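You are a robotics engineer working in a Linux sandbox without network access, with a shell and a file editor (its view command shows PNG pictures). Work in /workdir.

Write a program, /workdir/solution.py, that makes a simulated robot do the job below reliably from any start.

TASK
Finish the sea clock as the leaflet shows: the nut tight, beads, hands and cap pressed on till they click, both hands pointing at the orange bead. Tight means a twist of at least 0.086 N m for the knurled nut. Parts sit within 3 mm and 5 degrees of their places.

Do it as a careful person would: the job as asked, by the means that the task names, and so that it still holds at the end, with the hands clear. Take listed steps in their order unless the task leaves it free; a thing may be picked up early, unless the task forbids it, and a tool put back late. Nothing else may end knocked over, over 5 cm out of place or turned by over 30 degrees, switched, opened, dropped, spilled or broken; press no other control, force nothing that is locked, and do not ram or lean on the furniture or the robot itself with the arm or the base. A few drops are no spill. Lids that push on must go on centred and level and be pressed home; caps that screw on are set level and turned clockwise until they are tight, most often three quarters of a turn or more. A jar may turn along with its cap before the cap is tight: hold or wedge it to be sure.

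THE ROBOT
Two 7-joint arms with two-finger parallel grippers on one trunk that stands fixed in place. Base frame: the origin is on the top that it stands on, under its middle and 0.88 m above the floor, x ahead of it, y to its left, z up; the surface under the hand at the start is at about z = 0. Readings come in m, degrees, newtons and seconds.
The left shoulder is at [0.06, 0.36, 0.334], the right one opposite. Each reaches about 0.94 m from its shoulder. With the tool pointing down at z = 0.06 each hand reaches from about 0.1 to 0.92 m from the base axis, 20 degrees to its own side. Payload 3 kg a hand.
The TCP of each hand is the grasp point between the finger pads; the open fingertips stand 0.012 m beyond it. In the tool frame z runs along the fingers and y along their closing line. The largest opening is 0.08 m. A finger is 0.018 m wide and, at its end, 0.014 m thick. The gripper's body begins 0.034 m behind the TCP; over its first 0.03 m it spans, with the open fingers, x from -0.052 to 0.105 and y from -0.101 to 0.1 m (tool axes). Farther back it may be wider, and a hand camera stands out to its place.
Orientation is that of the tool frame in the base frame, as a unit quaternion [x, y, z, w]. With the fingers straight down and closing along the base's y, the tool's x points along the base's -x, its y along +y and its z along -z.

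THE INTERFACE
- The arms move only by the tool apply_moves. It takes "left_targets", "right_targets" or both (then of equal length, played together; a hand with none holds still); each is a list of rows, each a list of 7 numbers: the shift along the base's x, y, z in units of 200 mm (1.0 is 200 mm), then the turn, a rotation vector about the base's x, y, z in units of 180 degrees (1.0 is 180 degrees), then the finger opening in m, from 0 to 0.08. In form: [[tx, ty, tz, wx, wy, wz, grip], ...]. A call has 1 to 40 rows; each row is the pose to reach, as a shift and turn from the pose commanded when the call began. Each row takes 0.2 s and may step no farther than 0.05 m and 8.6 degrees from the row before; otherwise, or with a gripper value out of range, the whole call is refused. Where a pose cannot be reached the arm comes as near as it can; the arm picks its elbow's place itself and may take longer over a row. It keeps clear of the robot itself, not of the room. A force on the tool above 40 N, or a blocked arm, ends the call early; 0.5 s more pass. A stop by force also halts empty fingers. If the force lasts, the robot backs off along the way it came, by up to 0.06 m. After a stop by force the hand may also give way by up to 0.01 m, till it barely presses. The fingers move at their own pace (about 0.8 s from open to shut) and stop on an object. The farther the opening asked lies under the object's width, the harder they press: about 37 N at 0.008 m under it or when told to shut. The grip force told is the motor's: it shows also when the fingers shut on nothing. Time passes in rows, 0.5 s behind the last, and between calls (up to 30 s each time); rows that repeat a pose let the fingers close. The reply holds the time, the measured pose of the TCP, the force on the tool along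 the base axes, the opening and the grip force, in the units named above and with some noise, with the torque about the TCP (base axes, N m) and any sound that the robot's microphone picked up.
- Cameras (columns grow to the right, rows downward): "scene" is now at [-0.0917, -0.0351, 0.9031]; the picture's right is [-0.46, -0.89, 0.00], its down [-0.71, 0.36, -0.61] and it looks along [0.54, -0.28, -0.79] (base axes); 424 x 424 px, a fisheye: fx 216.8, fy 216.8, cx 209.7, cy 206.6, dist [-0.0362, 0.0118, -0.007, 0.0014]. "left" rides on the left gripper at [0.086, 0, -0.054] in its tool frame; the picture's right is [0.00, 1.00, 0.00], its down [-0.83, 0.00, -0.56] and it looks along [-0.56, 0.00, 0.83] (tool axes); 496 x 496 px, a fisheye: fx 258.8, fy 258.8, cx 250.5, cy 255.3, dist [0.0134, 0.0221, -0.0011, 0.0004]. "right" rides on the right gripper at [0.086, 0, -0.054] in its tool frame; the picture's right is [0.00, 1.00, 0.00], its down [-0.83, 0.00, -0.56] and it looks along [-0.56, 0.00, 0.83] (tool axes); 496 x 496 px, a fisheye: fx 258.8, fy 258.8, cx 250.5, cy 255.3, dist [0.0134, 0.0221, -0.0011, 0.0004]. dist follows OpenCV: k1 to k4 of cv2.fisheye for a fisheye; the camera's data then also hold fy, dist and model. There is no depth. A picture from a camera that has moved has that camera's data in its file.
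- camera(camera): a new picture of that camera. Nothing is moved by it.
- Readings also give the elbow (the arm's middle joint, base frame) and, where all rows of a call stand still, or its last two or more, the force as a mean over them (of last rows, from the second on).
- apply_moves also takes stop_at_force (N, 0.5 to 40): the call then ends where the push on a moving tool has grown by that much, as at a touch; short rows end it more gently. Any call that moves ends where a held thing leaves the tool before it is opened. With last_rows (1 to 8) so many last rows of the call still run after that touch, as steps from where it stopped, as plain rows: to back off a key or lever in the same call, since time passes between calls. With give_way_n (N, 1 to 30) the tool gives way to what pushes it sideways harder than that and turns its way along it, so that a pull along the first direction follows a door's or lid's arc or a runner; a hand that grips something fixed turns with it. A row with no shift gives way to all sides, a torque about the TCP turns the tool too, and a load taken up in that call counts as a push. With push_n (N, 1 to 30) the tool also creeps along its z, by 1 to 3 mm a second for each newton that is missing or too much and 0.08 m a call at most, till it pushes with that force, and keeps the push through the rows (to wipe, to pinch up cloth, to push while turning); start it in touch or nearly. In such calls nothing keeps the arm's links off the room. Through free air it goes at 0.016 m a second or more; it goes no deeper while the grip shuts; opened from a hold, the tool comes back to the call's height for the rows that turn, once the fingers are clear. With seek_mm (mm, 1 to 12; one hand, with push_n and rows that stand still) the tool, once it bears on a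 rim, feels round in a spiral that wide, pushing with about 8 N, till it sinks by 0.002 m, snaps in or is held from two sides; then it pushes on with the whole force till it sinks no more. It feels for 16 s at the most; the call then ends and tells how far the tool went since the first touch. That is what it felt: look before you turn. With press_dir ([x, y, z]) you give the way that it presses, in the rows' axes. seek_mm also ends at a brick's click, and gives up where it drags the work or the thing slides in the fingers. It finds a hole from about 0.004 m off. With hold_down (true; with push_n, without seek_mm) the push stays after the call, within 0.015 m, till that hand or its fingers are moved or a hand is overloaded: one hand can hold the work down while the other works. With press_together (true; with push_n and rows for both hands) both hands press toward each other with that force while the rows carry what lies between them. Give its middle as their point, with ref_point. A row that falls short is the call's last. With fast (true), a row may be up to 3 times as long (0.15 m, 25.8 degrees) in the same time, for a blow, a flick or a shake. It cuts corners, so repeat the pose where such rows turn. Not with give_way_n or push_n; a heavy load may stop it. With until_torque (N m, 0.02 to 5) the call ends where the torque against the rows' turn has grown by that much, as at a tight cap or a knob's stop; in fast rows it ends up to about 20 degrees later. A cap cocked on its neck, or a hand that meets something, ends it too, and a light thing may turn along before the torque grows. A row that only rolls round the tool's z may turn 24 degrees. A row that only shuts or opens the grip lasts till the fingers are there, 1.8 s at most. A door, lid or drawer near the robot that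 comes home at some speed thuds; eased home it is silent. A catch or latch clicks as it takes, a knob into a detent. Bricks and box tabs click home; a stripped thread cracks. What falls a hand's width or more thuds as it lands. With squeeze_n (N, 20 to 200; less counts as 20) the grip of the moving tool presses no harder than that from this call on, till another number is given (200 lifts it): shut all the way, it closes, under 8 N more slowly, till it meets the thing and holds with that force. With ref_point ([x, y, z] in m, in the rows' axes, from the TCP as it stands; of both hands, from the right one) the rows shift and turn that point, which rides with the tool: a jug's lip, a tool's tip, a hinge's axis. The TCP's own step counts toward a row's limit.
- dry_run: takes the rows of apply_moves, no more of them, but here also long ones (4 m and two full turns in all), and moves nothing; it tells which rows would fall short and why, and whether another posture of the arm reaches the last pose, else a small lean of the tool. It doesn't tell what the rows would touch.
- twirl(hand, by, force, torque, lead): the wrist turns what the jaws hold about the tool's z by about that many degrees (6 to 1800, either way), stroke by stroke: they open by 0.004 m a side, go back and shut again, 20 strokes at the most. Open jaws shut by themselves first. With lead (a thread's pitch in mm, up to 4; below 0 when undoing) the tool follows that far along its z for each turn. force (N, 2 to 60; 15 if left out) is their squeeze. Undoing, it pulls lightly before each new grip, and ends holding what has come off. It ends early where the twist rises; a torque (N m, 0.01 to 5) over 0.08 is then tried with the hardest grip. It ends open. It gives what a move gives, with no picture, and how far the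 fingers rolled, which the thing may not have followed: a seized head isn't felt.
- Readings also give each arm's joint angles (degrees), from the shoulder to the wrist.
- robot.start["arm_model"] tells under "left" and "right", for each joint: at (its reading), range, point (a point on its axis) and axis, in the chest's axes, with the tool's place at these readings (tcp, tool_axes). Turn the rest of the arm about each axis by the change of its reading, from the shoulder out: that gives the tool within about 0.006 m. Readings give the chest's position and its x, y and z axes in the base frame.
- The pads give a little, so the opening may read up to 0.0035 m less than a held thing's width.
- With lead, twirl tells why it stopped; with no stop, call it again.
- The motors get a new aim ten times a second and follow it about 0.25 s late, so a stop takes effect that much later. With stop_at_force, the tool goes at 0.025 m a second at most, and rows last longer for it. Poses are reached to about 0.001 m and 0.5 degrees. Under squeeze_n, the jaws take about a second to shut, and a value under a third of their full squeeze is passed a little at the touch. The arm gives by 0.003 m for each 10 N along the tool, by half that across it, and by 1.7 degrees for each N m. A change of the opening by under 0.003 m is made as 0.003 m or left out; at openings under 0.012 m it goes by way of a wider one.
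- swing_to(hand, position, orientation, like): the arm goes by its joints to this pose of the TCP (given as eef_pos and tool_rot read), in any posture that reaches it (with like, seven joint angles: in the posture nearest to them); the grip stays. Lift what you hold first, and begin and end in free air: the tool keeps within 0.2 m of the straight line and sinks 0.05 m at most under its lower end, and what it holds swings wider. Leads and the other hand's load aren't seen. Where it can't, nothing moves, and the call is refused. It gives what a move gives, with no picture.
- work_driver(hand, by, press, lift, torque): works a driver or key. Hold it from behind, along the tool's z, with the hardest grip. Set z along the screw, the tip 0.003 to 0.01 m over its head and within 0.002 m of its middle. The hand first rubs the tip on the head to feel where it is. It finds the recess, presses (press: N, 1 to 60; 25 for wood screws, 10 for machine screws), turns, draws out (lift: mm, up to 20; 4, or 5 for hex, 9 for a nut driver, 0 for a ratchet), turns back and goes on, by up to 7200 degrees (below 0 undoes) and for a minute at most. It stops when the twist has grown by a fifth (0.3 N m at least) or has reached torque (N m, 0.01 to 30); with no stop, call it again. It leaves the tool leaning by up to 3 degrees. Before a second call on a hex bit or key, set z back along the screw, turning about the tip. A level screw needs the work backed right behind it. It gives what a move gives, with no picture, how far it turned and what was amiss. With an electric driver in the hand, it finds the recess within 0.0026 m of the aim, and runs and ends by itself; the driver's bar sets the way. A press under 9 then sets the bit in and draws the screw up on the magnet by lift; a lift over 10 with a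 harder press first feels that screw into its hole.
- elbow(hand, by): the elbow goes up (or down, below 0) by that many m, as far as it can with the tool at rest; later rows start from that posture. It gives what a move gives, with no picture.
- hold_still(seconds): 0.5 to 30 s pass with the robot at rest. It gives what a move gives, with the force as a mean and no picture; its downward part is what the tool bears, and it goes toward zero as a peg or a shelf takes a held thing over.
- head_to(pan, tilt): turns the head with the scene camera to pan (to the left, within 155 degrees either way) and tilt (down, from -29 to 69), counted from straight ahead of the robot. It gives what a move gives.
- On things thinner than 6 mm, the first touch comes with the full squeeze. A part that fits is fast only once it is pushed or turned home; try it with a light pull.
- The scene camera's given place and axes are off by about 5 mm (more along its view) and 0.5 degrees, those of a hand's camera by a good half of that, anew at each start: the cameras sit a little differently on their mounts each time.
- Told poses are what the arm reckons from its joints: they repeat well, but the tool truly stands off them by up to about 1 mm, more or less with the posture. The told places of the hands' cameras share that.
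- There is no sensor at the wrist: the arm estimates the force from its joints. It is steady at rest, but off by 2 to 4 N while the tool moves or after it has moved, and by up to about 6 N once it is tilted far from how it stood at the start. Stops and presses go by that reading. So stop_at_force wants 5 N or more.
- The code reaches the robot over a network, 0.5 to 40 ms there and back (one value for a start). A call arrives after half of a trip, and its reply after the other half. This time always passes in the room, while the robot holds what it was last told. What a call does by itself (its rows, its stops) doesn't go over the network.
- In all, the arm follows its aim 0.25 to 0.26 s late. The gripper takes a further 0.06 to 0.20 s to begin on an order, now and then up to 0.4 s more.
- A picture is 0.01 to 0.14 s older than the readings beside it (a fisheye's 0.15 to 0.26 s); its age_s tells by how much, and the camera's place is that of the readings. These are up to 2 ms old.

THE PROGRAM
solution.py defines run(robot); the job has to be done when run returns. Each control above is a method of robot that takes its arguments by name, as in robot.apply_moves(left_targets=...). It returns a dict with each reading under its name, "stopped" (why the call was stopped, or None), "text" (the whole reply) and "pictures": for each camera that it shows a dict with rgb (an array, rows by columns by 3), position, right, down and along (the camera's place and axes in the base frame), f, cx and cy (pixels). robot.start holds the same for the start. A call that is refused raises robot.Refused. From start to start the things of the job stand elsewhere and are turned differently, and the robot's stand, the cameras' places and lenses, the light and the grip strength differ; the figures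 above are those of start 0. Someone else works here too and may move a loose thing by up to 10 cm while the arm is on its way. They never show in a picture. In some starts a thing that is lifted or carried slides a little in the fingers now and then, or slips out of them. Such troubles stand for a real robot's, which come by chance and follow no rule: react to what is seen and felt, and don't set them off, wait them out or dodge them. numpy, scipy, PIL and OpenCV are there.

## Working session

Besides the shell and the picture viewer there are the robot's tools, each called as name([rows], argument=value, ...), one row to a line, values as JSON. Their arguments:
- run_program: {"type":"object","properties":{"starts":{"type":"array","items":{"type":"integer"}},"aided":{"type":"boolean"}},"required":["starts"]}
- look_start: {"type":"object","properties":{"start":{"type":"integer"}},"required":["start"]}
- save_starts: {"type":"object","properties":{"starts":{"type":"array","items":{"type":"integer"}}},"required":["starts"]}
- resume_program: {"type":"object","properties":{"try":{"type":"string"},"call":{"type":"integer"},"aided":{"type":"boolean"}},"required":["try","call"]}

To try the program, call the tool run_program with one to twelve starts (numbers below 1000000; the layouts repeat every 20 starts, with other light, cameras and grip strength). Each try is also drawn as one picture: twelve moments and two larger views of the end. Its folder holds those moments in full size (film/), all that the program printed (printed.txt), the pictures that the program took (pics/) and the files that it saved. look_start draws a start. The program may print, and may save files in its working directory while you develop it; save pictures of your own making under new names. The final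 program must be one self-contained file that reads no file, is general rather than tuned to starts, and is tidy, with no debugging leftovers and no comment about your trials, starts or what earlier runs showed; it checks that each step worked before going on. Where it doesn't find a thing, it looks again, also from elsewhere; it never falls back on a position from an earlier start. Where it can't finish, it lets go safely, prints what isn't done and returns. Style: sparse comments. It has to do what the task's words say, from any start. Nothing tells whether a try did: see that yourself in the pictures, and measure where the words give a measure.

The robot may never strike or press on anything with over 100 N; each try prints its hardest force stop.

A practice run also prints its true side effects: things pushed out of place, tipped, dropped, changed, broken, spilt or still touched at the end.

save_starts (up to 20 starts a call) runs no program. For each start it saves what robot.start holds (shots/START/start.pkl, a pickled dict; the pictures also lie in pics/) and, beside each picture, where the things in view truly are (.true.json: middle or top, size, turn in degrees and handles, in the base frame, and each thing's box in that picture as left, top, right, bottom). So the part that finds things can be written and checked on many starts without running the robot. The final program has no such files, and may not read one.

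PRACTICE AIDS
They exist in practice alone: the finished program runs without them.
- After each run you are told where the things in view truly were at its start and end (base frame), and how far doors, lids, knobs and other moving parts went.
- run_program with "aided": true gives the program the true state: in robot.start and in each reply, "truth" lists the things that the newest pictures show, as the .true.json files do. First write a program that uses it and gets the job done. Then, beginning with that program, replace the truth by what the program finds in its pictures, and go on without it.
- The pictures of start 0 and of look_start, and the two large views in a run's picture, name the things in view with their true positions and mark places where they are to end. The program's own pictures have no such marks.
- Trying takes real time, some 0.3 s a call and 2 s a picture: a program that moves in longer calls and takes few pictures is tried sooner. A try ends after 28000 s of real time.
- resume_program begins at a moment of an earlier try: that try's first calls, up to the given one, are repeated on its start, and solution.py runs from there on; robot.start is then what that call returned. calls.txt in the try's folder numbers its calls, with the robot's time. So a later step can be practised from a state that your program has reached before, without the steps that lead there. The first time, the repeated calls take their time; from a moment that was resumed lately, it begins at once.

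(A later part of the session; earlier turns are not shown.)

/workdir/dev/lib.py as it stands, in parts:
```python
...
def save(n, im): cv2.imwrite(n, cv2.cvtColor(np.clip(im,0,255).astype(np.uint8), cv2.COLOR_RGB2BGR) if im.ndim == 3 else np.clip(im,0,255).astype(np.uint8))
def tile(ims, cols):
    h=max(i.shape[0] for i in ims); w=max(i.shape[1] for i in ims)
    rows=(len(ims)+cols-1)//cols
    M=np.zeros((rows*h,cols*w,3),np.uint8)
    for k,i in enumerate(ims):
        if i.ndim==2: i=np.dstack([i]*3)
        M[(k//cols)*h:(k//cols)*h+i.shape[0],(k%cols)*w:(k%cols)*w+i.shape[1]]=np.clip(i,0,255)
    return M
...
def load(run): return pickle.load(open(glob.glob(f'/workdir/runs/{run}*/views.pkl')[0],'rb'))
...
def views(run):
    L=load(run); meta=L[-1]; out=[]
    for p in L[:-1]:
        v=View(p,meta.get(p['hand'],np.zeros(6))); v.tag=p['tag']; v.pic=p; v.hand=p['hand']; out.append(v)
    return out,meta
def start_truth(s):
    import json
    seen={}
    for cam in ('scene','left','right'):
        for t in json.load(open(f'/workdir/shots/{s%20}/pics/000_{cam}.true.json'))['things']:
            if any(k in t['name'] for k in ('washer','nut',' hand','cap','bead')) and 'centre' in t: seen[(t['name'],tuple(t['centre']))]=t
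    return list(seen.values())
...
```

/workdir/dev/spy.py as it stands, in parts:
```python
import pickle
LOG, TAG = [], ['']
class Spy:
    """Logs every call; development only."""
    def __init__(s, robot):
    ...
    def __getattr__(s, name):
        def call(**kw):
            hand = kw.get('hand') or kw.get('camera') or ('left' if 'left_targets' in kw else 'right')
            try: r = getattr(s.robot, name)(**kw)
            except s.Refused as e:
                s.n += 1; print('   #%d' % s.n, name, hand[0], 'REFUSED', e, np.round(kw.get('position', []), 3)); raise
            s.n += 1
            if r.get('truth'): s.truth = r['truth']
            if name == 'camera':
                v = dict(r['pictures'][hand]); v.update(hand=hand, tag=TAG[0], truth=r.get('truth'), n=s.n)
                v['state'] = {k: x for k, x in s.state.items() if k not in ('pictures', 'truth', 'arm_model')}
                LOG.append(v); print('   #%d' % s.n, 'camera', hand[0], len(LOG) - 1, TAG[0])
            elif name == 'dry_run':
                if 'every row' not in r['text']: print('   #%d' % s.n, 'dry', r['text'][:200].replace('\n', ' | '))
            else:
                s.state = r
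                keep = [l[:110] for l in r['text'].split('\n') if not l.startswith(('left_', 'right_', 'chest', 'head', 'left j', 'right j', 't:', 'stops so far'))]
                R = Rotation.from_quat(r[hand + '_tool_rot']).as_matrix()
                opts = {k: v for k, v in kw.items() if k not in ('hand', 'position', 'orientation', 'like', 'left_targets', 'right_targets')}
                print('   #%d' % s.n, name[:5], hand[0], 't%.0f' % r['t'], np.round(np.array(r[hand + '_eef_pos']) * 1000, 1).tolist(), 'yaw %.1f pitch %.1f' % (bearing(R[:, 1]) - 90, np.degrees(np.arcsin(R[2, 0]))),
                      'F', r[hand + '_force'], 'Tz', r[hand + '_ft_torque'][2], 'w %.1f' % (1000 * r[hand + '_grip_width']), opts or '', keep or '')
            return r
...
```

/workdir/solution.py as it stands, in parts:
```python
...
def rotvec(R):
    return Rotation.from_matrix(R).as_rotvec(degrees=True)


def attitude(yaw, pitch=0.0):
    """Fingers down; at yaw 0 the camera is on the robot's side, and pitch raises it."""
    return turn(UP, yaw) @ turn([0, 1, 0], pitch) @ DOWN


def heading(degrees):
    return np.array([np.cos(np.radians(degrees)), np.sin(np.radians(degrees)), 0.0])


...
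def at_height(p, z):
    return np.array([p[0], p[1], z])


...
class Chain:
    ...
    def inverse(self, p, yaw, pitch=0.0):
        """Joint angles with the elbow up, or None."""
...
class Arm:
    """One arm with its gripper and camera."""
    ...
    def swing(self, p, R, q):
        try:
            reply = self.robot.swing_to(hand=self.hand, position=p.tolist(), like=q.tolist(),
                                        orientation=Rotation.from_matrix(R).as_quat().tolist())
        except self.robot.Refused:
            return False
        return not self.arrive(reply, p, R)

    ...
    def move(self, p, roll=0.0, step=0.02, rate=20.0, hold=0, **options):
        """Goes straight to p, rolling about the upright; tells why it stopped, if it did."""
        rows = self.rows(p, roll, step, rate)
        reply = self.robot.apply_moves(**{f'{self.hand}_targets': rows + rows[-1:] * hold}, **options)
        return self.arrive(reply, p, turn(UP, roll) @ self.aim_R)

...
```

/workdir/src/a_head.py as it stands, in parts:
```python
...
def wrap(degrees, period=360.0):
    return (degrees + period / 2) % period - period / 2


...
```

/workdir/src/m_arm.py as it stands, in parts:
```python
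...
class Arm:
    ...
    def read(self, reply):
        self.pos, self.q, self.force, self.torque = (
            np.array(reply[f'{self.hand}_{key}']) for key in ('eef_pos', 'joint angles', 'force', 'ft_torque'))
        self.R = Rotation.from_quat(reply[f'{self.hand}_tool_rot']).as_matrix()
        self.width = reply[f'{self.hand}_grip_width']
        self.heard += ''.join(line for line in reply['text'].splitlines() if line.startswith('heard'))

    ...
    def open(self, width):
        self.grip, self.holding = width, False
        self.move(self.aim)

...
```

```bash
cd /workdir && cat dev/xarm.py dev/xops.py dev/xops2.py dev/ex14.py dev/ex15.py; ls shots; ls start0/pics; cat shots/0/pics/000_scene.true.json | head -c 5000
```

```text
import pickle
LOG = []
class Arm:
    def __init__(s, robot, hand):
        s.robot, s.hand = robot, hand
        s.chain = Chain(robot.start, hand)
        s.read(robot.start); s.grip = min(0.08, s.width); s.aim, s.aim_R = s.pos.copy(), s.R
        s.yaw, s.pitch = 0.0, 0.0
    def read(s, r):
        h = s.hand; s.reply = r
        s.pos = np.array(r[h + '_eef_pos']); s.R = Rotation.from_quat(r[h + '_tool_rot']).as_matrix()
        s.q = np.array(r[h + '_joint angles']); s.width = r[h + '_grip_width']; s.force = np.array(r[h + '_force']); s.torque = np.array(r[h + '_ft_torque'])
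    def show(s, tag):
        r = s.reply; h = s.hand
        keep = [l for l in r['text'].split('\n') if not l.startswith(('left_', 'right_', 'chest', 'head', 'left j', 'right j', 't:', 'stops so far'))]
        print(tag, h[0], 't', r['t'], r[h + '_eef_pos'], 'aim-', np.round((s.pos - s.aim) * 1000, 1), np.round(rotvec(s.R @ s.aim_R.T), 1), 'q', np.round(s.q).astype(int), 'F', r[h + '_force'], 'Tz', r[h + '_ft_torque'][2], 'w', r[h + '_grip_width'], keep or '')
    def swing(s, p, yaw, pitch=0.0, tag='swing'):
        p = np.array(p, float); q = s.chain.inverse(p, yaw, pitch); R = attitude(yaw, pitch)
        if q is None: print('no ik', p, yaw, pitch); raise Failed
        s.read(s.robot.swing_to(hand=s.hand, position=list(p), orientation=list(Rotation.from_matrix(R).as_quat()), like=list(q)))
        s.aim, s.aim_R, s.yaw, s.pitch = p, R, yaw, pitch
        s.show(tag + ' like' + str(np.round(q).astype(int)))
    def move(s, p=None, grip=None, step=0.02, hold=0, roll=0.0, rate=22, lead_in=0, tag=None, **kw):
        p = s.aim if p is None else np.array(p, float)
        if grip is not None: s.grip = grip
        n = int(max(1, np.ceil(np.linalg.norm(p - s.aim) / step), np.ceil(abs(roll) / rate)))
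        rows = [[0] * 6 + [s.grip]] * lead_in + [list((p - s.aim) * k / n / 0.2) + [0, 0, roll * k / n / 180, s.grip] for k in range(1, n + 1)]
        rows += [rows[-1]] * hold
        s.read(s.robot.apply_moves(**{s.hand + '_targets': rows}, **kw))
        s.aim, s.aim_R = p, turn(UP, roll) @ s.aim_R
        if tag: s.show(tag)
        if s.reply['stopped']: s.aim, s.aim_R = s.pos.copy(), s.R
        return s.reply['stopped']
    def pic(s, tag='', name=None):
        r = s.robot.camera(camera=s.hand)
        v = dict(r['pictures'][s.hand]); v['hand'] = s.hand; v['tag'] = tag; v['truth'] = r.get('truth')
        v['state'] = {k: x for k, x in s.reply.items() if k not in ('pictures', 'truth')}
        LOG.append(v)
        if name:
            for n in name.split(','): print('   truth', [(x['name'], x['centre'], x['yaw'], x['tilt'], x['foot_top_z']) for x in things(r, n)])
        return v
def things(r, name):
    t = r['truth']; t = t['things'] if isinstance(t, dict) else t
    return [x for x in t if x['name'] == name]
def dump(): pickle.dump(LOG, open('views.pkl', 'wb'))
def pick(A, name, z, yaw, idx=0, grip=0.026, squeeze=30, near=None):
    for k in range(3):
        v = A.pic(); ts = things(v, name)
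        t = ts[idx] if near is None else min(ts, key=lambda x: flat_distance(x['centre'], near))
        p = np.array(t['centre'])
        if 'hand' in name: p = p - heading(t['yaw'] + 90) * (t['size'][1] / 2 - 0.008 if t['size'][1] > t['size'][0] else t['size'][0] / 2 - 0.008)
        A.move(grip=grip)
        A.swing(at_height(p, 0.11), yaw); A.pic(name + ' above')
        A.move(at_height(p, 0.045), hold=2); A.pic(name + ' near')
        A.move(at_height(p, z), step=0.003, stop_at_force=8, hold=2, tag='at ' + name)
        A.move(grip=0.0, squeeze_n=squeeze, tag='grip'); A.pic(name + ' held', name)
        A.move(at_height(p, 0.12), step=0.01, hold=4, tag='lift')
        if A.width > 0.005: return p
def locate(A, mount, clock):
    v = View(A.pic('clock'), mount)
    clock, _, e = fit_clock([(v, find_dots(v, clock, 0.006, 6))], clock)
    print('   clock', np.round(clock.centre * 1000, 2), round(clock.noon, 2), np.round(e, 1))
    return clock
def brief(A, name, near):
    v = A.pic(name); ts = things(v, name)
    if ts:
        t = min(ts, key=lambda x: flat_distance(x['centre'], near)); print('    truth', t['centre'], 'yaw', t['yaw'], 'tilt', t['tilt'], t['foot_top_z'])
def park(A):
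    s = 1 if A.hand == 'left' else -1
    A.swing([0.3, 0.36 * s, 0.62], 0)
def calibrate(A, y0=0.0):
    s = A.chain.sense
    A.swing([0.3, y0, 0.3], 0, 25); A.move(hold=2)
    mount = np.zeros(6)
    clock = spot_clock(View(A.pic('survey'), mount))
    c = at_height(clock.centre, 0)
    pics = []
    for yaw, pitch, z, off in ((0, 0, .12, 0), (90, 0, .12, 0), (180, 0, .12, 0), (240, 0, .12, 0), (120, 30, .13, 0.02), (45, 30, .13, 0.02), (60, -10, .11, 0)):
        A.swing(c + [0, 0, z] + off * heading(s * yaw), s * yaw, pitch); pics.append(A.pic('calib'))
    for reach, twist in ((0.012, 12), (0.006, 4), (0.002, 1.5)):
        vs = [View(p, mount) for p in pics]
        sight = [(v, find_dots(v, clock, reach, twist)) for v in vs]
        sight = [x for x in sight if len(x[1]) >= 2]
        clock, mount, e = fit_clock(sight, clock, mount)
        print('calib', np.round(clock.centre * 1000, 2), round(clock.noon, 2), np.round(mount[:3] * 1000, 2), np.round(np.degrees(mount[3:]), 2), len(e), np.round(np.median(e), 2))
    print('MOUNT', A.hand, list(map(float, mount)), list(map(float, clock.centre)), clock.noon)
    return mount, clock
def run(robot):
    L, R = Arm(robot, 'left'), Arm(robot, 'right')
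    try:
        L.move(L.aim + [-0.03, 0, 0.06]); L.move(L.aim + [-0.1, 0, 0.04]); park(L)
        R.move([0.3, R.aim[1], 0.36], step=0.04)
        mount, clock = calibrate(R)
        c = at_height(clock.centre, 0)
        pick(R, 'washer', 0.0275, 0, grip=0.032, squeeze=20)
        R.swing(c + [0, 0, 0.12], 0)
        R.move(c + [0, 0, 0.092], hold=2, tag='over')
        R.move(c + [0, 0, 0.051], step=0.002, stop_at_force=6, tag='down')
        R.move(grip=0.032, tag='open')
        R.move(c + [0, 0, 0.12], hold=2); R.pic('washer on', 'washer,clock face')
        pick(R, 'knurled nut', 0.0245, 0, grip=0.032)
        R.swing(c + [0, 0, 0.12], 220)
        assert R.width > 0.01
        R.move(c + [0, 0, 0.092], hold=2, tag='over'); R.pic('nut over', 'knurled nut')
        R.move(c + [0, 0, 0.052], step=0.0015, stop_at_force=6, tag='down'); R.pic('nut down', 'knurled nut')
        z = R.pos[2]
        for k in range(16):
            R.move(c + [0, 0, z - 0.003], step=0.001)
            stop = R.move(c + [0, 0, z - 0.0036], roll=-216, rate=12, until_torque=0.3, tag='turn')
            z0, z = z, R.pos[2]
            R.move(c + [0, 0, z], step=0.002)
            R.move(grip=0.032)
            R.move(roll=(220 - bearing(-R.aim_R[:, 0])) % 360)
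            if k > 7: R.pic('nut turning', 'knurled nut,clock face')
            if k > 8 and (stop or z0 - z < 0.0002): break
            R.move(grip=0.0)
        R.move(c + [0, 0, 0.12], hold=2, tag='up'); R.pic('nut on')
        print('NUT DONE')
        beads = [things(R.pic(), 'clock face')]
        for name, near, hour, off in (('orange hour bead', (0.349, 0.251), 0, 0), ('white hour bead', (0.334, 0.207), 3, 0.001), ('white hour bead', (0.228, 0.24), 6, 0.002), ('white hour bead', (0.196, 0.164), 9, 0.003)):
            print('=====', name, off)
            R.swing([0.3, 0.12, 0.14], 30)
            pick(R, name, 0.024, 30, near=near, squeeze=60)
            R.swing(at_height(clock.centre, 0.12), 30); R.move(hold=2)
            clock = locate(R, mount, clock)
            pin = clock.at(hour, PIN_RADIUS) + off * heading(120)
            R.move(at_height(pin, 0.11)); R.move(at_height(pin, 0.059), step=0.01, hold=2, tag='over'); brief(R, name, pin)
            R.move(hold=3, push_n=28, seek_mm=3, tag='seek'); print(R.reply['text'])
            brief(R, name, pin)
            R.swing(R.pos, 30)
            R.move(grip=0.026, tag='open'); R.move(at_height(R.pos, 0.12), hold=2); brief(R, name, pin)
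        print('BEADS DONE')
        R.swing([0.3, -0.1, 0.3], 0); park(R)
        L.swing([0.3, 0.2, 0.45], 0)
        mount, clock = calibrate(L)
    finally:
        dump()
def run(robot):
    L = Arm(robot, 'left'); L.grip = 0.028
    mount = np.array([-0.0003175475300129951, 0.0018421461899953801, 0.005904313926643639, -0.004734805812747964, -0.001967534695311861, 0.005714151506632168])
    clock = Clock([0.23638574230164366, 0.0030250485767813196, 0.03486027418151131], -6.6)
    try:
        L.swing([0.26, -0.05, 0.14], 0)
        for name, z, off in (('short hand', 0.0245, 0.0), ('long hand', 0.0245, 0.0015), ('spindle cap', 0.025, 0.0015)):
            print('=====', name, off)
            L.swing([0.26, -0.15, 0.14], 0)
            t = things(L.pic(), name)[0]; print(t)
            yaw = t['yaw'] + 90 if 'hand' in name else 0
            pick(L, name, z, yaw, squeeze=60, grip=0.028)
            L.pic('carried', name)
            L.swing(at_height(clock.centre, 0.125), clock.noon); L.move(hold=2)
            clock = locate(L, mount, clock)
            pin = clock.centre + off * heading(120)
            L.move(at_height(pin, 0.092), step=0.01, hold=2, tag='over'); brief(L, name, pin)
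            for z in np.arange(0.090, 0.05, -0.002):
                L.move(at_height(pin, z), step=0.001, tag='z%.4f' % z)
                if L.force[2] > 4: break
            brief(L, name, pin)
            L.move(at_height(pin, L.pos[2] + 0.001), step=0.002, tag='ease')
            L.move(hold=3, push_n=28, seek_mm=3, tag='seek'); print(L.reply['text'])
            brief(L, name, pin)
            L.swing(L.pos, clock.noon)
            L.move(grip=0.028, tag='open'); L.move(at_height(L.pos, 0.125), hold=2); brief(L, name, pin)
    finally:
        dump()
0
1
10
11
12
13
14
15
16
17
18
19
2
3
4
5
6
7
8
9
000_left.json
000_left.png
000_right.json
000_right.png
000_scene.json
000_scene.png
{"time_s": 0.0, "things": [{"name": "clock face", "centre": [0.269, 0.004, 0.041], "size": [0.164, 0.164, 0.064], "yaw": 94.0, "tilt": 0, "foot_top_z": [0.009, 0.073], "box": [144, 258, 185, 297]}, {"name": "washer", "centre": [0.353, 0.125, 0.019], "size": [0.023, 0.023, 0.003], "yaw": -90.0, "tilt": 0, "foot_top_z": [0.017, 0.02]}, {"name": "knurled nut", "centre": [0.297, 0.125, 0.014], "size": [0.024, 0.024, 0.009], "yaw": -90.0, "tilt": 0, "foot_top_z": [0.009, 0.018]}, {"name": "short hand", "centre": [0.219, -0.153, 0.014], "size": [0.016, 0.054, 0.01], "yaw": 10.0, "tilt": 0, "foot_top_z": [0.009, 0.019]}, {"name": "long hand", "centre": [0.278, -0.203, 0.014], "size": [0.016, 0.078, 0.01], "yaw": -169.0, "tilt": 0, "foot_top_z": [0.009, 0.019]}, {"name": "spindle cap", "centre": [0.245, -0.267, 0.015], "size": [0.013, 0.013, 0.012], "yaw": -25.0, "tilt": 0, "foot_top_z": [0.009, 0.021]}, {"name": "orange hour bead", "centre": [0.351, 0.289, 0.009], "size": [0.015, 0.015, 0.012], "yaw": 3.0, "tilt": 43, "foot_top_z": [-0.002, 0.02]}, {"name": "white hour bead", "centre": [0.361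, 0.162, 0.015], "size": [0.015, 0.015, 0.012], "yaw": 25.0, "tilt": 0, "foot_top_z": [0.009, 0.021]}, {"name": "white hour bead", "centre": [0.2, 0.234, 0.015], "size": [0.015, 0.015, 0.012], "yaw": 41.0, "tilt": 0, "foot_top_z": [0.009, 0.021]}, {"name": "white hour bead", "centre": [0.213, 0.196, 0.015], "size": [0.015, 0.015, 0.012], "yaw": 82.0, "tilt": 0, "foot_top_z": [0.009, 0.021]}, {"name": "resin stirrer head", "centre": [0.396, 0.45, 0.299], "handles": [[0.353, 0.45, 0.357]], "moves": "slides", "axis": [0.0, 0.0, -1.0], "now": 0.0, "shut_open": [0.0, 0.11]}, {"name": "resin stirrer paddle", "centre": [0.348, 0.45, 0.184], "moves": "turns", "axis": [0.0, 0.0, 1.0], "pivot": [0.348, 0.45, 0.2], "now": 0.0, "shut_open": [0.0, 360.0]}, {"name": "sea clock leaflet", "centre": [0.515, -0.078, 0.133], "size": [0.42, 0.193, 0.265], "yaw": -91.0, "tilt": 0, "foot_top_z": [0.0, 0.265], "box": [103, 172, 210, 264]}, {"name": "paint shaker rubber cup", "centre": [0.453, 0.23, 0.082], "moves": "slides", "axis": [0.0, 0.0, -1.0], "now": -0.0, "shut_open": [0.0, 0.004], "box": [97, 249, 108, 261]}, {"name": "ink bottle", "centre": [0.567, -0.252, 0.578], "size": [0.028, 0.028, 0.076], "yaw": -100.0, "tilt": 0, "foot_top_z": [0.54, 0.616], "box": [174, 96, 185, 119]}, {"name": "ink bottle", "centre": [0.569, -0.303, 0.578], "size": [0.028, 0.028, 0.076], "yaw": -58.0, "tilt": 0, "foot_top_z": [0.54, 0.616], "box": [189, 94, 198, 115]}]}
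```

View /workdir/start0/pics/000_scene.png

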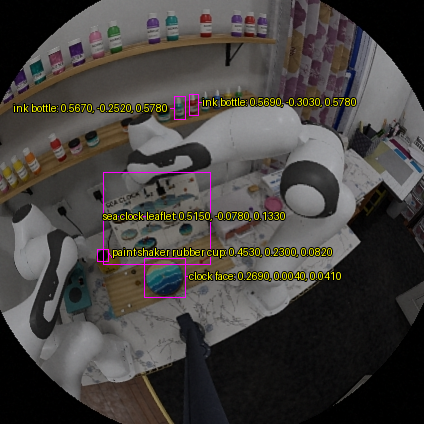

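```bash
cd /workdir && cat > /tmp/lst.py <<'E'
exec(open('/workdir/dev/lib.py').read())
import json
for s in range(20):
    T=start_truth(s)
    ck=None;bd=None
    for cam in ('scene','left','right'):
        for t in json.load(open(f'/workdir/shots/{s}/pics/000_{cam}.true.json'))['things']:
            if t['name']=='clock face': ck=t
            if 'board' in t['name']: bd=t
    print(s,'clock',ck and (ck['centre'][:2],round(wrap(ck['yaw']+90))),'board',bd and (bd['centre'][:2],bd['yaw']), len(T))
    out=[]
    for t in T:
        n={'washer':'W','knurled nut':'N','short hand':'S','long hand':'L','spindle cap':'C','orange hour bead':'O','white hour bead':'B'}.get(t['name'],t['name'])
        odd = t['tilt']!=0 or t['foot_top_z'][0]<0.008
        out.append('%s(%d,%d%s)%s'%(n,t['centre'][0]*1000,t['centre'][1]*1000, (' b%d'%wrap(t['yaw']+90)) if n in 'SL' else '', ('*t%d z%d'%(t['tilt'],t['foot_top_z'][0]*1000)) if odd else ''))
    print('    ',' '.join(out))
E
python3 /tmp/lst.py; cat runs/022_start10/printed.txt | head -60
```

```text
0 clock ([0.269, 0.004], -176) board None 9
     W(353,125) N(297,125) S(219,-153 b100) L(278,-203 b-79) C(245,-267) O(351,289)*t43 z-2 B(361,162) B(200,234) B(213,196)
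1 clock ([0.271, -0.011], 118) board None 9
     W(353,125) N(297,125) S(177,-164 b-167) L(330,-234 b12) C(267,-292) O(297,306)*t180 z0 B(372,192) B(210,228) B(204,181)
2 clock ([0.246, 0.01], 95) board None 9
     W(353,125) N(297,125) S(244,-147 b77) L(328,-195 b0) C(264,-297) O(367,290)*t0 z0 B(359,169) B(236,216) B(201,144)
3 clock ([0.289, 0.04], 0) board None 9
     W(353,175) N(272,169) S(333,-86 b115) L(336,-197 b14) C(220,-239) O(353,295) B(368,241) B(189,286) B(218,216)
4 clock ([0.23, -0.007], 69) board None 9
     W(353,125) N(276,140) S(178,-172 b139) L(228,-220 b177) C(177,-304)*t0 z0 O(308,289)*t0 z0 B(333,180) B(195,275) B(202,194)
5 clock ([0.237, 0.002], -7) board None 9
     W(348,131) N(307,134) S(276,-128 b0) L(320,-189 b0) C(236,-292) O(349,251) B(334,207) B(228,240) B(196,164)
6 clock ([0.217, -0.003], 18) board None 9
     W(353,125) N(277,143) S(323,-145 b43) L(328,-195 b0) C(173,-284)*t90 z-3 O(353,245) B(373,167) B(227,263) B(228,167)
7 clock ([0.248, -0.003], -2) board None 9
     W(318,129) N(254,147) S(228,-124 b-172) L(280,-190 b-2) C(224,-230) O(301,271) B(310,187) B(196,285) B(215,247)
8 clock ([0.282, -0.018], 166) board None 9
     W(353,125) N(297,125) S(200,-156 b-12) L(269,-185 b95) C(211,-279) O(353,245) B(345,210) B(250,315)*t85 z-3 B(211,192)
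9 clock ([0.271, -0.042], -89) board None 9
     W(353,75) N(281,76) S(263,-187 b-27) L(328,-245 b0) C(210,-299) O(325,221) B(353,137) B(209,195) B(255,115)
10 clock ([0.257, 0.307], -177) board None 9
     W(353,425) N(297,425) S(202,153 b23) L(291,103 b-119) C(222,51) O(368,559) B(340,508) B(171,570)*t85 z-3 B(279,512)
11 clock ([0.249, 0.002], 7) board None 9
     W(353,125) N(297,125) S(190,-143 b-18)*t35 z-2 L(319,-191 b128) C(210,-226) O(361,293)*t85 z-3 B(347,165) B(225,222) B(259,206)
12 clock ([0.289, 0.04], 0) board None 9
     W(353,175) N(303,211) S(297,-123 b24) L(321,-198 b-12) C(261,-247) O(317,365)*t90 z-1 B(328,268) B(236,319) B(256,263)
13 clock ([0.289, -0.01], 0) board None 9
     W(353,125) N(297,125) S(293,-134 b-44) L(290,-250 b-168) C(201,-279) O(342,276) B(373,208) B(273,249) B(241,165)
14 clock ([0.245, -0.002], -86) board None 9
     W(345,125) N(275,151) S(216,-179 b-21) L(317,-195 b0) C(181,-238) O(363,268) B(345,187) B(199,239) B(254,207)
15 clock ([0.289, -0.01], 0) board None 9
     W(353,125) N(284,126) S(188,-144 b155) L(310,-222 b-172) C(236,-255) O(353,245) B(361,173) B(222,223) B(176,159)*t0 z0
16 clock ([0.289, -0.01], 0) board None 9
     W(353,125) N(276,155) S(216,-178 b-134) L(319,-208 b-5) C(281,-266) O(372,234) B(334,177) B(210,270) B(170,225)*t90 z-1
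17 clock ([0.282, 0.053], 1) board None 9
     W(344,189) N(266,172) S(289,-69 b-150) L(323,-131 b1) C(182,-152) O(342,309) B(331,247) B(248,333) B(217,278)
18 clock ([0.289, -0.01], 0) board None 8
     W(353,125) N(272,106) S(286,-145 b65) L(328,-195 b0) O(332,290)*t0 z0 B(327,205) B(209,247) B(221,208)
19 clock ([0.181, 0.001], 78) board None 9
     W(324,137) N(242,132) S(254,-121 b0) L(298,-182 b0) C(232,-200) O(325,257) B(327,219) B(203,285) B(190,232)
   #1 apply l t1 [374.1, 561.2, 424.2] yaw 0.0 pitch 0.0 F [-1.1, 1.5, 1.5] Tz -0.25 w 80.0  
   #2 apply l t2 [299.7, 561.8, 464.3] yaw 0.0 pitch -0.2 F [0.5, 0.2, 1.0] Tz -0.09 w 80.0  
   #3 apply r t4 [450.5, 62.2, 321.5] yaw 0.0 pitch 0.0 F [3.7, -0.8, -1.0] Tz 0.07 w 80.0  
   #4 apply r t6 [299.6, 62.9, 361.6] yaw -0.1 pitch -0.1 F [2.4, 0.1, -0.1] Tz -0.01 w 80.0  
   #5 swing l t7 [299.9, 359.7, 620.4] yaw -0.1 pitch -0.1 F [0.1, 1.3, -0.1] Tz 0.01 w 80.0  
   #6 swing r t8 [299.7, -0.1, 300.0] yaw 0.1 pitch 25.0 F [3.7, -0.5, 0.4] Tz 0.04 w 80.0  
   #7 camera r 0 survey
   #8 swing r t11 [282.0, 1.7, 149.9] yaw 0.1 pitch -0.0 F [3.0, -1.4, 1.3] Tz 0.08 w 80.0  
   #9 swing r t12 [289.2, 165.0, 147.6] yaw 6.6 pitch 2.0 F [2.6, -0.6, -0.3] Tz 0.0 w 80.0  
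   #10 swing_to r REFUSED it found no way there; nothing moved [0.255 0.303 0.115]
calib pose skipped 13.594553268860636 0
calib pose skipped 58.594553268860636 30
calib pose skipped 93.59455326886064 0
calib pose skipped 133.59455326886064 30
   #11 swing_to r REFUSED it found no way there; nothing moved [0.255 0.303 0.115]
calib pose skipped 173.59455326886064 0
   #12 swing_to r REFUSED it found no way there; nothing moved [0.255 0.303 0.115]
calib pose skipped 253.59455326886064 0
numpy/_core/fromnumeric.py:3860: RuntimeWarning: Mean of empty slice.
  return _methods._mean(a, axis=axis, dtype=dtype,
numpy/_core/_methods.py:144: RuntimeWarning: invalid value encountered in scalar divide
  ret = ret.dtype.type(ret / rcount)
MOUNT right [255.  302.9  35.3] 180.0 [0. 0. 0.] [0. 0. 0.] 0 nan
board [0.2825     0.20123333 0.        ] 5.551115123125783e-17 [{'name': 'clock making board', 'centre': [0.285, 0.29, 0.011], 'size': [0.58, 0.2, 0.021], 'yaw': -90.0, 'tilt': 0, 'foot_top_z': [0.0, 0.021]}]
   #13 swing r t14 [312.7, 41.1, 134.9] yaw 0.1 pitch 14.9 F [3.1, 0.6, 0.3] Tz 0.03 w 80.0  
   #14 camera r 1 row
   #15 swing r t15 [311.9, 141.3, 135.1] yaw 0.3 pitch 14.9 F [2.4, -0.9, -0.9] Tz 0.01 w 80.0  
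   #16 camera r 2 row
   #17 swing r t17 [312.4, 261.7, 134.7] yaw 0.3 pitch 14.9 F [2.2, -2.9, -1.7] Tz 0.02 w 80.0  
   #18 camera r 3 row
   #19 swing r t19 [312.6, 361.3, 134.7] yaw 0.2 pitch 15.1 F [3.5, 0.1, -1.5] Tz 0.07 w 80.0  
   #20 camera r 4 row
row skipped 0.25
   #21 swing r t22 [330.0, 215.1, 294.0] yaw 0.2 pitch 7.0 F [-0.4, 1.0, -0.7] Tz 0.07 w 80.0  
   #22 swing r t24 [282.5, 1.1, 329.7] yaw 0.2 pitch -0.1 F [2.5, 0.4, 1.6] Tz 0.09 w 80.0  
   #23 swing r t25 [380.9, -180.7, 488.4] yaw 0.3 pitch -0.1 F [1.1, 0.3, -0.8] Tz 0.1 w 80.0  
   #24 swing r t27 [299.6, -360.7, 619.9] yaw 0.3 pitch -0.1 F [2.2, 0.6, -1.2] Tz 0.13 w 80.0  
rest True
   #25 swing l t29 [299.9, 199.7, 450.3] yaw 0.0 pitch 0.0 F [0.1, -0.4, 0.8] Tz 0.03 w 80.0  
up True
   #26 swing l t30 [344.9, 207.7, 286.0] yaw -1.5 pitch 8.1 F [-0.9, 0.0, 1.1] Tz 0.07 w 80.0  
   #27 swing l t31 [312.8, 260.7, 135.2] yaw 0.0 pitch 14.8 F [-1.4, 0.0, 1.4] Tz 0.0 w 80.0  
   #28 camera l 5 row
   #29 swing l t33 [312.3, 360.9, 135.3] yaw -0.1 pitch 14.9 F [-1.8, -0.2, 0.7] Tz -0.08 w 80.0  
   #30 camera l 6 row
   #31 swing l t34 [312.8, 451.2, 135.1] yaw 0.0 pitch 15.1 F [-1.9, 0.3, 0.6] Tz -0.05 w 80.0  
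   #32 camera l 7 row
   #33 swing l t38 [330.7, 508.0, 114.6] yaw -255.0 pitch 0.1 F [-0.3, -0.4, 0.9] Tz 0.05 w 80.0  
   #34 camera l 8 washer top
   #35 swing l t42 [340.4, 413.8, 115.2] yaw -74.9 pitch 19.9 F [0.8, 0.5, 0.0] Tz 0.08 w 80.0  
   #36 camera l 9 white hour bead top
   #37 swing l t44 [353.9, 469.1, 115.5] yaw -29.8 pitch 0.0 F [-0.7, -1.7, 1.0] Tz -0.04 w 80.0  
   #38 camera l 10 white hour bead top
   #39 swing l t47 [336.6, 505.2, 115.5] yaw -120.1 pitch 20.1 F [0.1, 2.2, 0.2] Tz -0.14 w 80.0  
   #40 camera l 11 orange hour bead top
no view
   #41 swing l t51 [296.8, 430.3, 115.0] yaw -14.8 pitch 20.0 F [-1.0, -0.1, 0.4] Tz -0.12 w 80.0  
   #42 camera l 12 white hour bead side
no view
```

```bash
cd /workdir && python3 - <<'E'
s=open('dev/spy.py').read()
s=s.replace("LOG, TAG = [], ['']","LOG, TAG = [], ['']\nLOGFILE = open('log.txt', 'w')\ndef log(*a): print(*a, file=LOGFILE); LOGFILE.flush()")
s=s.replace("print('   #%d'","log('   #%d'")
open('dev/spy.py','w').write(s)
E
cat > dev/ex17.py <<'E'
def probe(A, p, yaw, pitch=0.0):
    R = attitude(yaw, pitch)
    row = np.r_[(np.array(p) - A.aim) / 0.2, rotvec(R @ A.aim_R.T) / 180, A.grip].tolist()
    r = A.robot.robot.dry_run(**{A.hand + '_targets': [row]})
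    log('probe', A.hand, np.round(p, 3), yaw, pitch, r['text'].replace('\n', ' | ')[:420])
def run(robot):
    robot = Spy(robot)
    L, R = Arm(robot, 'left'), Arm(robot, 'right')
    for A in (L, R):
        A.move(A.aim + [-0.03, 0, 0.06]); A.move(np.array([0.3, A.aim[1], A.aim[2] + 0.04]), step=0.03)
    q = L.chain.inverse(*L.rest); L.swing(L.rest.p, attitude(0), q)
    log('ranges', L.chain.low, L.chain.high, L.q)
    p = np.array([0.3, 0, 0.3]); R.swing(p, attitude(0, 25), R.chain.inverse(p, 0, 25))
    p = np.array([0.3, 0.15, 0.15]); R.swing(p, attitude(70, 0), R.chain.inverse(p, 70, 0))
    def batch():
        for p in ((0.257, 0.307, 0.115), (0.257, 0.307, 0.06), (0.19, 0.307, 0.06), (0.257, 0.373, 0.06), (0.32, 0.307, 0.06), (0.257, 0.24, 0.06)):
            for yaw in (70, 160, 0):
                probe(R, p, yaw)
    batch()
    for az, r, z in ((45, 0.3, 0.62), (90, 0.3, 0.62), (0, 0.15, 0.85)):
        p = at_height(L.chain.shoulder + r * heading(az), z); q = L.chain.inverse(p, az)
        log('park', az, r, z, q)
        if q is None: continue
        if az == 0 or az == 45 or az == 90:
            row = probe(L, p, az)
    L.swing(np.array([0.22, 0.52, 0.66]), attitude(45), L.chain.inverse(np.array([0.22, 0.52, 0.66]), 45))
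    log(L.q)
    batch()
    for p in ((0.257, 0.307, 0.115), (0.257, 0.307, 0.06), (0.19, 0.307, 0.06), (0.257, 0.373, 0.06), (0.32, 0.307, 0.06), (0.257, 0.24, 0.06)):
        for yaw in (0, 90, -90):
            probe(L, p, yaw)
E
cat src/[a-y]_*.py dev/spy.py dev/ex17.py > solution.py
```

```text
(no output)
```

run_program(starts=[10], aided=true)

```text
start 10: the program ran to its end; ended at 13 s after 64 calls; force stops 0; side effects: none; picture: runs/023_start10/film.png
truly, at the start (base frame, m): clock face middle [0.257, 0.307, 0.041], turned 93.0 degrees; washer middle [0.353, 0.425, 0.019], turned -90.0 degrees; knurled nut middle [0.297, 0.425, 0.014], turned -90.0 degrees; short hand middle [0.202, 0.153, 0.014], turned -67.0 degrees; long hand middle [0.291, 0.103, 0.014], turned 151.0 degrees; spindle cap middle [0.222, 0.051, 0.015], turned 11.0 degrees; orange hour bead middle [0.368, 0.559, 0.015], turned 77.0 degrees; white hour bead middle [0.34, 0.508, 0.015], turned 34.0 degrees; white hour bead middle [0.171, 0.57, 0.007], turned 126.0 degrees; white hour bead middle [0.279, 0.512, 0.015], turned 64.0 degrees; resin stirrer head middle [0.397, 0.75, 0.299], slid to 0.0 (shut 0.0, open 0.11); sea clock leaflet middle [0.517, 0.227, 0.133], turned -88.0 degrees; resin stirrer paddle middle [0.348, 0.75, 0.184], turned to 0.0 degrees (shut 0.0, open 360.0); ultraviolet lamp middle [0.418, -0.12, 0.048], turned -90.0 degrees; paint shaker rubber cup middle [0.453, 0.53, 0.082], slid to -0.0 (shut 0.0, open 0.004); resin stirrer plug middle [0.673, 0.65, 0.24], turned -90.0 degrees
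truly, at the end (base frame, m): clock face middle [0.257, 0.307, 0.041], turned 93.0 degrees; washer middle [0.353, 0.425, 0.019], turned -90.0 degrees; knurled nut middle [0.297, 0.425, 0.014], turned -90.0 degrees; short hand middle [0.202, 0.153, 0.014], turned -67.0 degrees; long hand middle [0.291, 0.103, 0.014], turned 151.0 degrees; spindle cap middle [0.222, 0.051, 0.015], turned 11.0 degrees; orange hour bead middle [0.368, 0.559, 0.015], turned 77.0 degrees; white hour bead middle [0.34, 0.508, 0.015], turned 34.0 degrees; white hour bead middle [0.171, 0.57, 0.007], turned 126.0 degrees; white hour bead middle [0.279, 0.512, 0.015], turned 64.0 degrees; clock making board middle [0.285, 0.29, 0.011], turned -90.0 degrees; sea clock leaflet middle [0.517, 0.227, 0.133], turned -88.0 degrees; ultraviolet lamp tray middle [0.375, -0.12, 0.019], slid to 0.0 (shut 0.0, open 0.13); ultraviolet lamp middle [0.418, -0.12, 0.048], turned -90.0 degrees; paint shaker rubber cup middle [0.453, 0.53, 0.082], slid to -0.0 (shut 0.0, open 0.004); paint shaker middle [0.453, 0.53, 0.035], turned -90.0 degrees
truly, parts that move: resin stirrer head slides from 0 (shut) to 110 (open) mm: 0 at the start, 0 to 0 on the way, 0 at the end; resin stirrer paddle turns from 0 (shut) to 360 (open) degrees: 0 at the start, 0 to 0 on the way, 0 at the end; paint shaker rubber cup slides from 0 (shut) to 4 (open) mm: -0 at the start, -0 to -0 on the way, -0 at the end; ultraviolet lamp start button slides from 0 (shut) to 3 (open) mm: -0 at the start, -0 to -0 on the way, -0 at the end; ultraviolet lamp tray slides from 0 (shut) to 130 (open) mm: 0 at the start, 0 to 0 on the way, 0 at the end
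```

```bash
cd /workdir && cut -c1-420 runs/023_start10/log.txt
```

```text
   #1 apply l t1 [374.3, 561.5, 424.0] yaw 0.0 pitch 0.0 F [-0.8, 2.0, 1.6] Tz -0.32 w 80.0  
   #2 apply l t2 [299.4, 561.5, 463.5] yaw 0.0 pitch -0.2 F [0.4, 0.2, 0.9] Tz -0.05 w 80.0  
   #3 apply r t4 [450.7, 62.2, 321.3] yaw 0.0 pitch 0.0 F [3.9, -0.6, -1.0] Tz 0.08 w 80.0  
   #4 apply r t6 [299.7, 62.2, 361.9] yaw -0.1 pitch -0.1 F [2.2, 0.2, -0.2] Tz 0.0 w 80.0  
   #5 swing l t7 [299.8, 359.6, 620.2] yaw 0.1 pitch -0.0 F [0.1, 1.4, -0.2] Tz 0.02 w 80.0  
ranges [-164.  -99. -164.    6. -164.  -33. -209.] [164.  99. 164. 174. 164. 179. 119.] [-2.000e-01 -4.710e+01  3.000e-01  1.156e+02 -1.000e-01  1.115e+02
  1.000e-01]
   #6 swing r t8 [300.3, -0.2, 299.7] yaw 0.1 pitch 25.0 F [3.8, -0.7, 0.4] Tz 0.04 w 80.0  
   #7 swing r t10 [300.1, 150.2, 149.9] yaw 69.9 pitch 0.2 F [0.8, 0.5, -0.8] Tz 0.13 w 80.0  
probe right [0.257 0.307 0.115] 70 0.0 every row is in reach
probe right [0.257 0.307 0.115] 160 0.0 every row is in reach
probe right [0.257 0.307 0.115] 0 0.0 every row is in reach
probe right [0.257 0.307 0.06 ] 70 0.0 right hand would fall short: row 1 (row 1: the arm would meet the robot's body; short by 0.004 m and 0.0 degrees; no clear posture reaches the last pose from here; it does with the tool turned by [-14.0, 5.0, 0.0] degrees about the base axes)
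probe right [0.257 0.307 0.06 ] 160 0.0 every row is in reach
probe right [0.257 0.307 0.06 ] 0 0.0 right hand would fall short: row 1 (row 1: the arm would meet the robot's body; short by 0.008 m and 3.0 degrees; no clear posture reaches the last pose from here; it does with the tool turned by [-11.0, 11.0, 0.0] degrees about the base axes)
probe right [0.19  0.307 0.06 ] 70 0.0 right hand would fall short: row 1 (row 1: the arm would meet the robot's body; short by 0.079 m and 0.0 degrees; no clear posture reaches the last pose from here)
probe right [0.19  0.307 0.06 ] 160 0.0 right hand would fall short: row 1 (row 1: the arm would meet the robot's body; short by 0.023 m and 10.0 degrees; no clear posture reaches the last pose from here; it does with the tool turned by [-13.0, 27.0, 0.0] degrees about the base axes)
probe right [0.19  0.307 0.06 ] 0 0.0 right hand would fall short: row 1 (row 1: the arm would meet the robot's body; short by 0.046 m and 15.0 degrees; no clear posture reaches the last pose from here)
probe right [0.257 0.373 0.06 ] 70 0.0 every row is in reach
probe right [0.257 0.373 0.06 ] 160 0.0 every row is in reach
probe right [0.257 0.373 0.06 ] 0 0.0 right hand would fall short: row 1 (row 1: the arm would meet the other arm; short by 0.045 m and 13.0 degrees; no clear posture reaches the last pose from here; it does with the tool turned by [11.0, 11.0, 0.0] degrees about the base axes)
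probe right [0.32  0.307 0.06 ] 70 0.0 every row is in reach
probe right [0.32  0.307 0.06 ] 160 0.0 every row is in reach
probe right [0.32  0.307 0.06 ] 0 0.0 every row is in reach
probe right [0.257 0.24  0.06 ] 70 0.0 every row is in reach
probe right [0.257 0.24  0.06 ] 160 0.0 every row is in reach
probe right [0.257 0.24  0.06 ] 0 0.0 every row is in reach
park 45 0.3 0.62 [-4.49817234e+01 -3.80588021e+01  1.71750520e-03  1.10693219e+02
 -3.89905766e-03  1.07372559e+02  1.77771874e-02]
probe left [0.272 0.572 0.62 ] 45 0.0 every row is in reach
park 90 0.3 0.62 [-8.99817234e+01 -3.80588021e+01  1.71750520e-03  1.10693219e+02
 -3.89905766e-03  1.07372559e+02  1.77771874e-02]
probe left [0.06 0.66 0.62] 90 0.0 every row is in reach
park 0 0.15 0.85 None
   #8 swing l t13 [219.4, 520.2, 659.9] yaw 45.0 pitch -0.0 F [0.8, 0.4, 1.0] Tz -0.22 w 80.0  
[-43.3 -44.8  -0.8 107.3  -0.5 117.5   0.9]
probe right [0.257 0.307 0.115] 70 0.0 every row is in reach
probe right [0.257 0.307 0.115] 160 0.0 every row is in reach
probe right [0.257 0.307 0.115] 0 0.0 every row is in reach
probe right [0.257 0.307 0.06 ] 70 0.0 right hand would fall short: row 1 (row 1: the arm would meet the robot's body; short by 0.01 m and 0.0 degrees; no clear posture reaches the last pose from here; it does with the tool turned by [-6.0, 14.0, 0.0] degrees about the base axes)
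probe right [0.257 0.307 0.06 ] 160 0.0 every row is in reach
probe right [0.257 0.307 0.06 ] 0 0.0 right hand would fall short: row 1 (row 1: the arm would meet the robot's body; short by 0.01 m and 4.0 degrees; no clear posture reaches the last pose from here; it does with the tool turned by [0.0, 15.0, 0.0] degrees about the base axes)
probe right [0.19  0.307 0.06 ] 70 0.0 right hand would fall short: row 1 (row 1: the arm would meet the other arm; short by 0.09 m and 0.0 degrees; no clear posture reaches the last pose from here)
probe right [0.19  0.307 0.06 ] 160 0.0 right hand would fall short: row 1 (row 1: the arm would meet the other arm; short by 0.05 m and 21.0 degrees; no clear posture reaches the last pose from here; it does with the tool turned by [10.0, 28.0, 0.0] degrees about the base axes)
probe right [0.19  0.307 0.06 ] 0 0.0 right hand would fall short: row 1 (row 1: the arm would meet the other arm; short by 0.047 m and 16.0 degrees; no clear posture reaches the last pose from here)
probe right [0.257 0.373 0.06 ] 70 0.0 right hand would fall short: row 1 (row 1: the arm would meet the other arm; short by 0.012 m and 0.0 degrees; no clear posture reaches the last pose from here; it does with the tool turned by [14.0, 6.0, 0.0] degrees about the base axes)
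probe right [0.257 0.373 0.06 ] 160 0.0 right hand would fall short: row 1 (row 1: the arm would meet the other arm; short by 0.015 m and 5.0 degrees; no clear posture reaches the last pose from here; it does with the tool turned by [14.0, -5.0, 0.0] degrees about the base axes)
probe right [0.257 0.373 0.06 ] 0 0.0 right hand would fall short: row 1 (row 1: the arm would meet the robot's body; short by 0.044 m and 13.0 degrees; no clear posture reaches the last pose from here; it does with the tool turned by [11.0, 11.0, 0.0] degrees about the base axes)
probe right [0.32  0.307 0.06 ] 70 0.0 every row is in reach
probe right [0.32  0.307 0.06 ] 160 0.0 every row is in reach
probe right [0.32  0.307 0.06 ] 0 0.0 every row is in reach
probe right [0.257 0.24  0.06 ] 70 0.0 every row is in reach
probe right [0.257 0.24  0.06 ] 160 0.0 every row is in reach
probe right [0.257 0.24  0.06 ] 0 0.0 every row is in reach
probe left [0.257 0.307 0.115] 0 0.0 left hand would fall short: row 1 (row 1: the arm would meet the robot's body; short by 0.205 m and 16.0 degrees; another posture of the arm reaches the last pose)
probe left [0.257 0.307 0.115] 90 0.0 left hand would fall short: row 1 (row 1: the arm would meet the robot's body; short by 0.2 m and 15.0 degrees; another posture of the arm reaches the last pose)
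probe left [0.257 0.307 0.115] -90 0.0 left hand would fall short: row 1 (row 1: the arm would meet the robot's body; short by 0.2 m and 46.0 degrees; another posture of the arm reaches the last pose)
probe left [0.257 0.307 0.06 ] 0 0.0 left hand would fall short: row 1 (row 1: the arm would meet the robot's body; short by 0.262 m and 18.0 degrees; no clear posture reaches the last pose from here; it does with the tool turned by [-11.0, 11.0, 0.0] degrees about the base axes)
probe left [0.257 0.307 0.06 ] 90 0.0 left hand would fall short: row 1 (row 1: the arm would meet the robot's body; short by 0.261 m and 18.0 degrees; no clear posture reaches the last pose from here; it does with the tool turned by [-11.0, 11.0, 0.0] degrees about the base axes)
probe left [0.257 0.307 0.06 ] -90 0.0 left hand would fall short: row 1 (row 1: the arm would meet the robot's body; short by 0.262 m and 56.0 degrees; no clear posture reaches the last pose from here; it does with the tool turned by [-11.0, 11.0, 0.0] degrees about the base axes)
probe left [0.19  0.307 0.06 ] 0 0.0 left hand would fall short: row 1 (row 1: the arm would meet the robot's body; short by 0.288 m and 20.0 degrees; no clear posture reaches the last pose from here)
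probe left [0.19  0.307 0.06 ] 90 0.0 left hand would fall short: row 1 (row 1: joint 4 at its end (1 is at the shoulder); short by 0.282 m and 20.0 degrees; no clear posture reaches the last pose from here)
probe left [0.19  0.307 0.06 ] -90 0.0 left hand would fall short: row 1 (row 1: the arm would meet the robot's body; short by 0.286 m and 61.0 degrees; no clear posture reaches the last pose from here)
probe left [0.257 0.373 0.06 ] 0 0.0 left hand would fall short: row 1 (row 1: the arm would meet the robot's body; short by 0.254 m and 18.0 degrees; no clear posture reaches the last pose from here; it does with the tool turned by [-11.0, 11.0, 0.0] degrees about the base axes)
probe left [0.257 0.373 0.06 ] 90 0.0 left hand would fall short: row 1 (row 1: the arm would meet the robot's body; short by 0.253 m and 18.0 degrees; no clear posture reaches the last pose from here; it does with the tool turned by [-11.0, 11.0, 0.0] degrees about the base axes)
probe left [0.257 0.373 0.06 ] -90 0.0 left hand would fall short: row 1 (row 1: joint 2, 4 at its end (1 is at the shoulder); short by 0.224 m and 48.0 degrees; no clear posture reaches the last pose from here; it does with the tool turned by [0.0, 15.0, 0.0] degrees about the base axes)
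probe left [0.32  0.307 0.06 ] 0 0.0 left hand would fall short: row 1 (row 1: the arm would meet the robot's body; short by 0.184 m and 12.0 degrees; another posture of the arm reaches the last pose)
probe left [0.32  0.307 0.06 ] 90 0.0 left hand would fall short: row 1 (row 1: joint 4, 7 at its end (1 is at the shoulder); short by 0.194 m and 13.0 degrees; no clear posture reaches the last pose from here; it does with the tool turned by [0.0, -15.0, 0.0] degrees about the base axes)
probe left [0.32  0.307 0.06 ] -90 0.0 left hand would fall short: row 1 (row 1: the arm would meet the robot's body; short by 0.184 m and 39.0 degrees; another posture of the arm reaches the last pose)
probe left [0.257 0.24  0.06 ] 0 0.0 left hand would fall short: row 1 (row 1: joint 2, 4 at its end (1 is at the shoulder); short by 0.255 m and 17.0 degrees; no clear posture reaches the last pose from here; it does with the tool turned by [-11.0, 11.0, 0.0] degrees about the base axes)
probe left [0.257 0.24  0.06 ] 90 0.0 left hand would fall short: row 1 (row 1: joint 2, 4 at its end (1 is at the shoulder); short by 0.259 m and 18.0 degrees; another posture of the arm reaches the last pose)
probe left [0.257 0.24  0.06 ] -90 0.0 left hand would fall short: row 1 (row 1: the arm would meet the robot's body; short by 0.264 m and 54.0 degrees; no clear posture reaches the last pose from here; it does with the tool turned by [-11.0, 11.0, 0.0] degrees about the base axes)
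```

```bash
cd /workdir && cat > /tmp/a.py <<'E'
exec(open('/workdir/dev/lib.py').read())
for run in ('021','022_start0','022_start1','022_start4','022_start6','022_start11'):
    V,meta=views(run)
    print(run,[(i,v.hand[0],v.tag) for i,v in enumerate(V) if v.tag not in('calib',)])
V,meta=views('022_start1')
rows=[v for v in V if v.tag=='row']
save('/tmp/m.png',tile([v.rgb[::-1,::-1] for v in rows[:8]],4))
E
python3 /tmp/a.py
```

```text
021 [(0, 'r', 'survey'), (7, 'r', 'row'), (8, 'r', 'row'), (9, 'r', 'row'), (10, 'r', 'row'), (11, 'r', 'row'), (12, 'r', 'washer top'), (13, 'r', 'white hour bead top'), (20, 'l', 'row'), (21, 'l', 'row'), (22, 'l', 'row'), (23, 'l', 'spindle cap top')]
022_start0 [(0, 'r', 'survey'), (7, 'r', 'row'), (8, 'r', 'row'), (9, 'r', 'row'), (10, 'r', 'row'), (11, 'r', 'row'), (12, 'r', 'washer top'), (13, 'r', 'white hour bead top'), (14, 'r', 'orange hour bead top'), (15, 'r', 'orange hour bead side'), (16, 'r', 'orange hour bead side'), (23, 'l', 'row'), (24, 'l', 'row'), (25, 'l', 'row'), (26, 'l', 'spindle cap top')]
022_start1 [(0, 'r', 'survey'), (7, 'r', 'row'), (8, 'r', 'row'), (9, 'r', 'row'), (10, 'r', 'row'), (11, 'r', 'row'), (12, 'r', 'white hour bead top'), (13, 'r', 'white hour bead top'), (14, 'r', 'orange hour bead top'), (15, 'r', 'orange hour bead side'), (16, 'r', 'orange hour bead side'), (17, 'r', 'orange hour bead above'), (18, 'r', 'orange hour bead near'), (25, 'l', 'row'), (26, 'l', 'row'), (27, 'l', 'row'), (28, 'l', 'spindle cap top'), (29, 'l', 'short hand top')]
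022_start4 [(0, 'r', 'survey'), (7, 'r', 'row'), (8, 'r', 'row'), (9, 'r', 'row'), (10, 'r', 'row'), (11, 'r', 'row'), (12, 'r', 'washer top'), (13, 'r', 'white hour bead top'), (14, 'r', 'white hour bead top'), (15, 'r', 'orange hour bead top'), (16, 'r', 'orange hour bead side'), (17, 'r', 'orange hour bead side'), (18, 'r', 'orange hour bead above'), (19, 'r', 'orange hour bead near'), (26, 'l', 'row'), (27, 'l', 'row'), (28, 'l', 'row'), (29, 'l', 'spindle cap top'), (30, 'l', 'spindle cap side'), (31, 'l', 'spindle cap side'), (32, 'l', 'short hand top')]
022_start6 [(0, 'r', 'survey'), (7, 'r', 'row'), (8, 'r', 'row'), (9, 'r', 'row'), (10, 'r', 'row'), (11, 'r', 'row'), (12, 'r', 'washer top'), (13, 'r', 'white hour bead top'), (14, 'r', 'white hour bead top'), (21, 'l', 'row'), (22, 'l', 'row'), (23, 'l', 'row'), (24, 'l', 'spindle cap top'), (25, 'l', 'spindle cap side'), (26, 'l', 'spindle cap side')]
022_start11 [(0, 'r', 'survey'), (7, 'r', 'row'), (8, 'r', 'row'), (9, 'r', 'row'), (10, 'r', 'row'), (11, 'r', 'row'), (12, 'r', 'washer top'), (13, 'r', 'white hour bead top'), (14, 'r', 'orange hour bead top'), (15, 'r', 'orange hour bead side'), (16, 'r', 'orange hour bead side'), (23, 'l', 'row'), (24, 'l', 'row'), (25, 'l', 'row'), (26, 'l', 'spindle cap top'), (27, 'l', 'short hand top'), (28, 'l', 'short hand side'), (29, 'l', 'short hand side'), (30, 'l', 'short hand above'), (31, 'l', 'short hand near')]
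```

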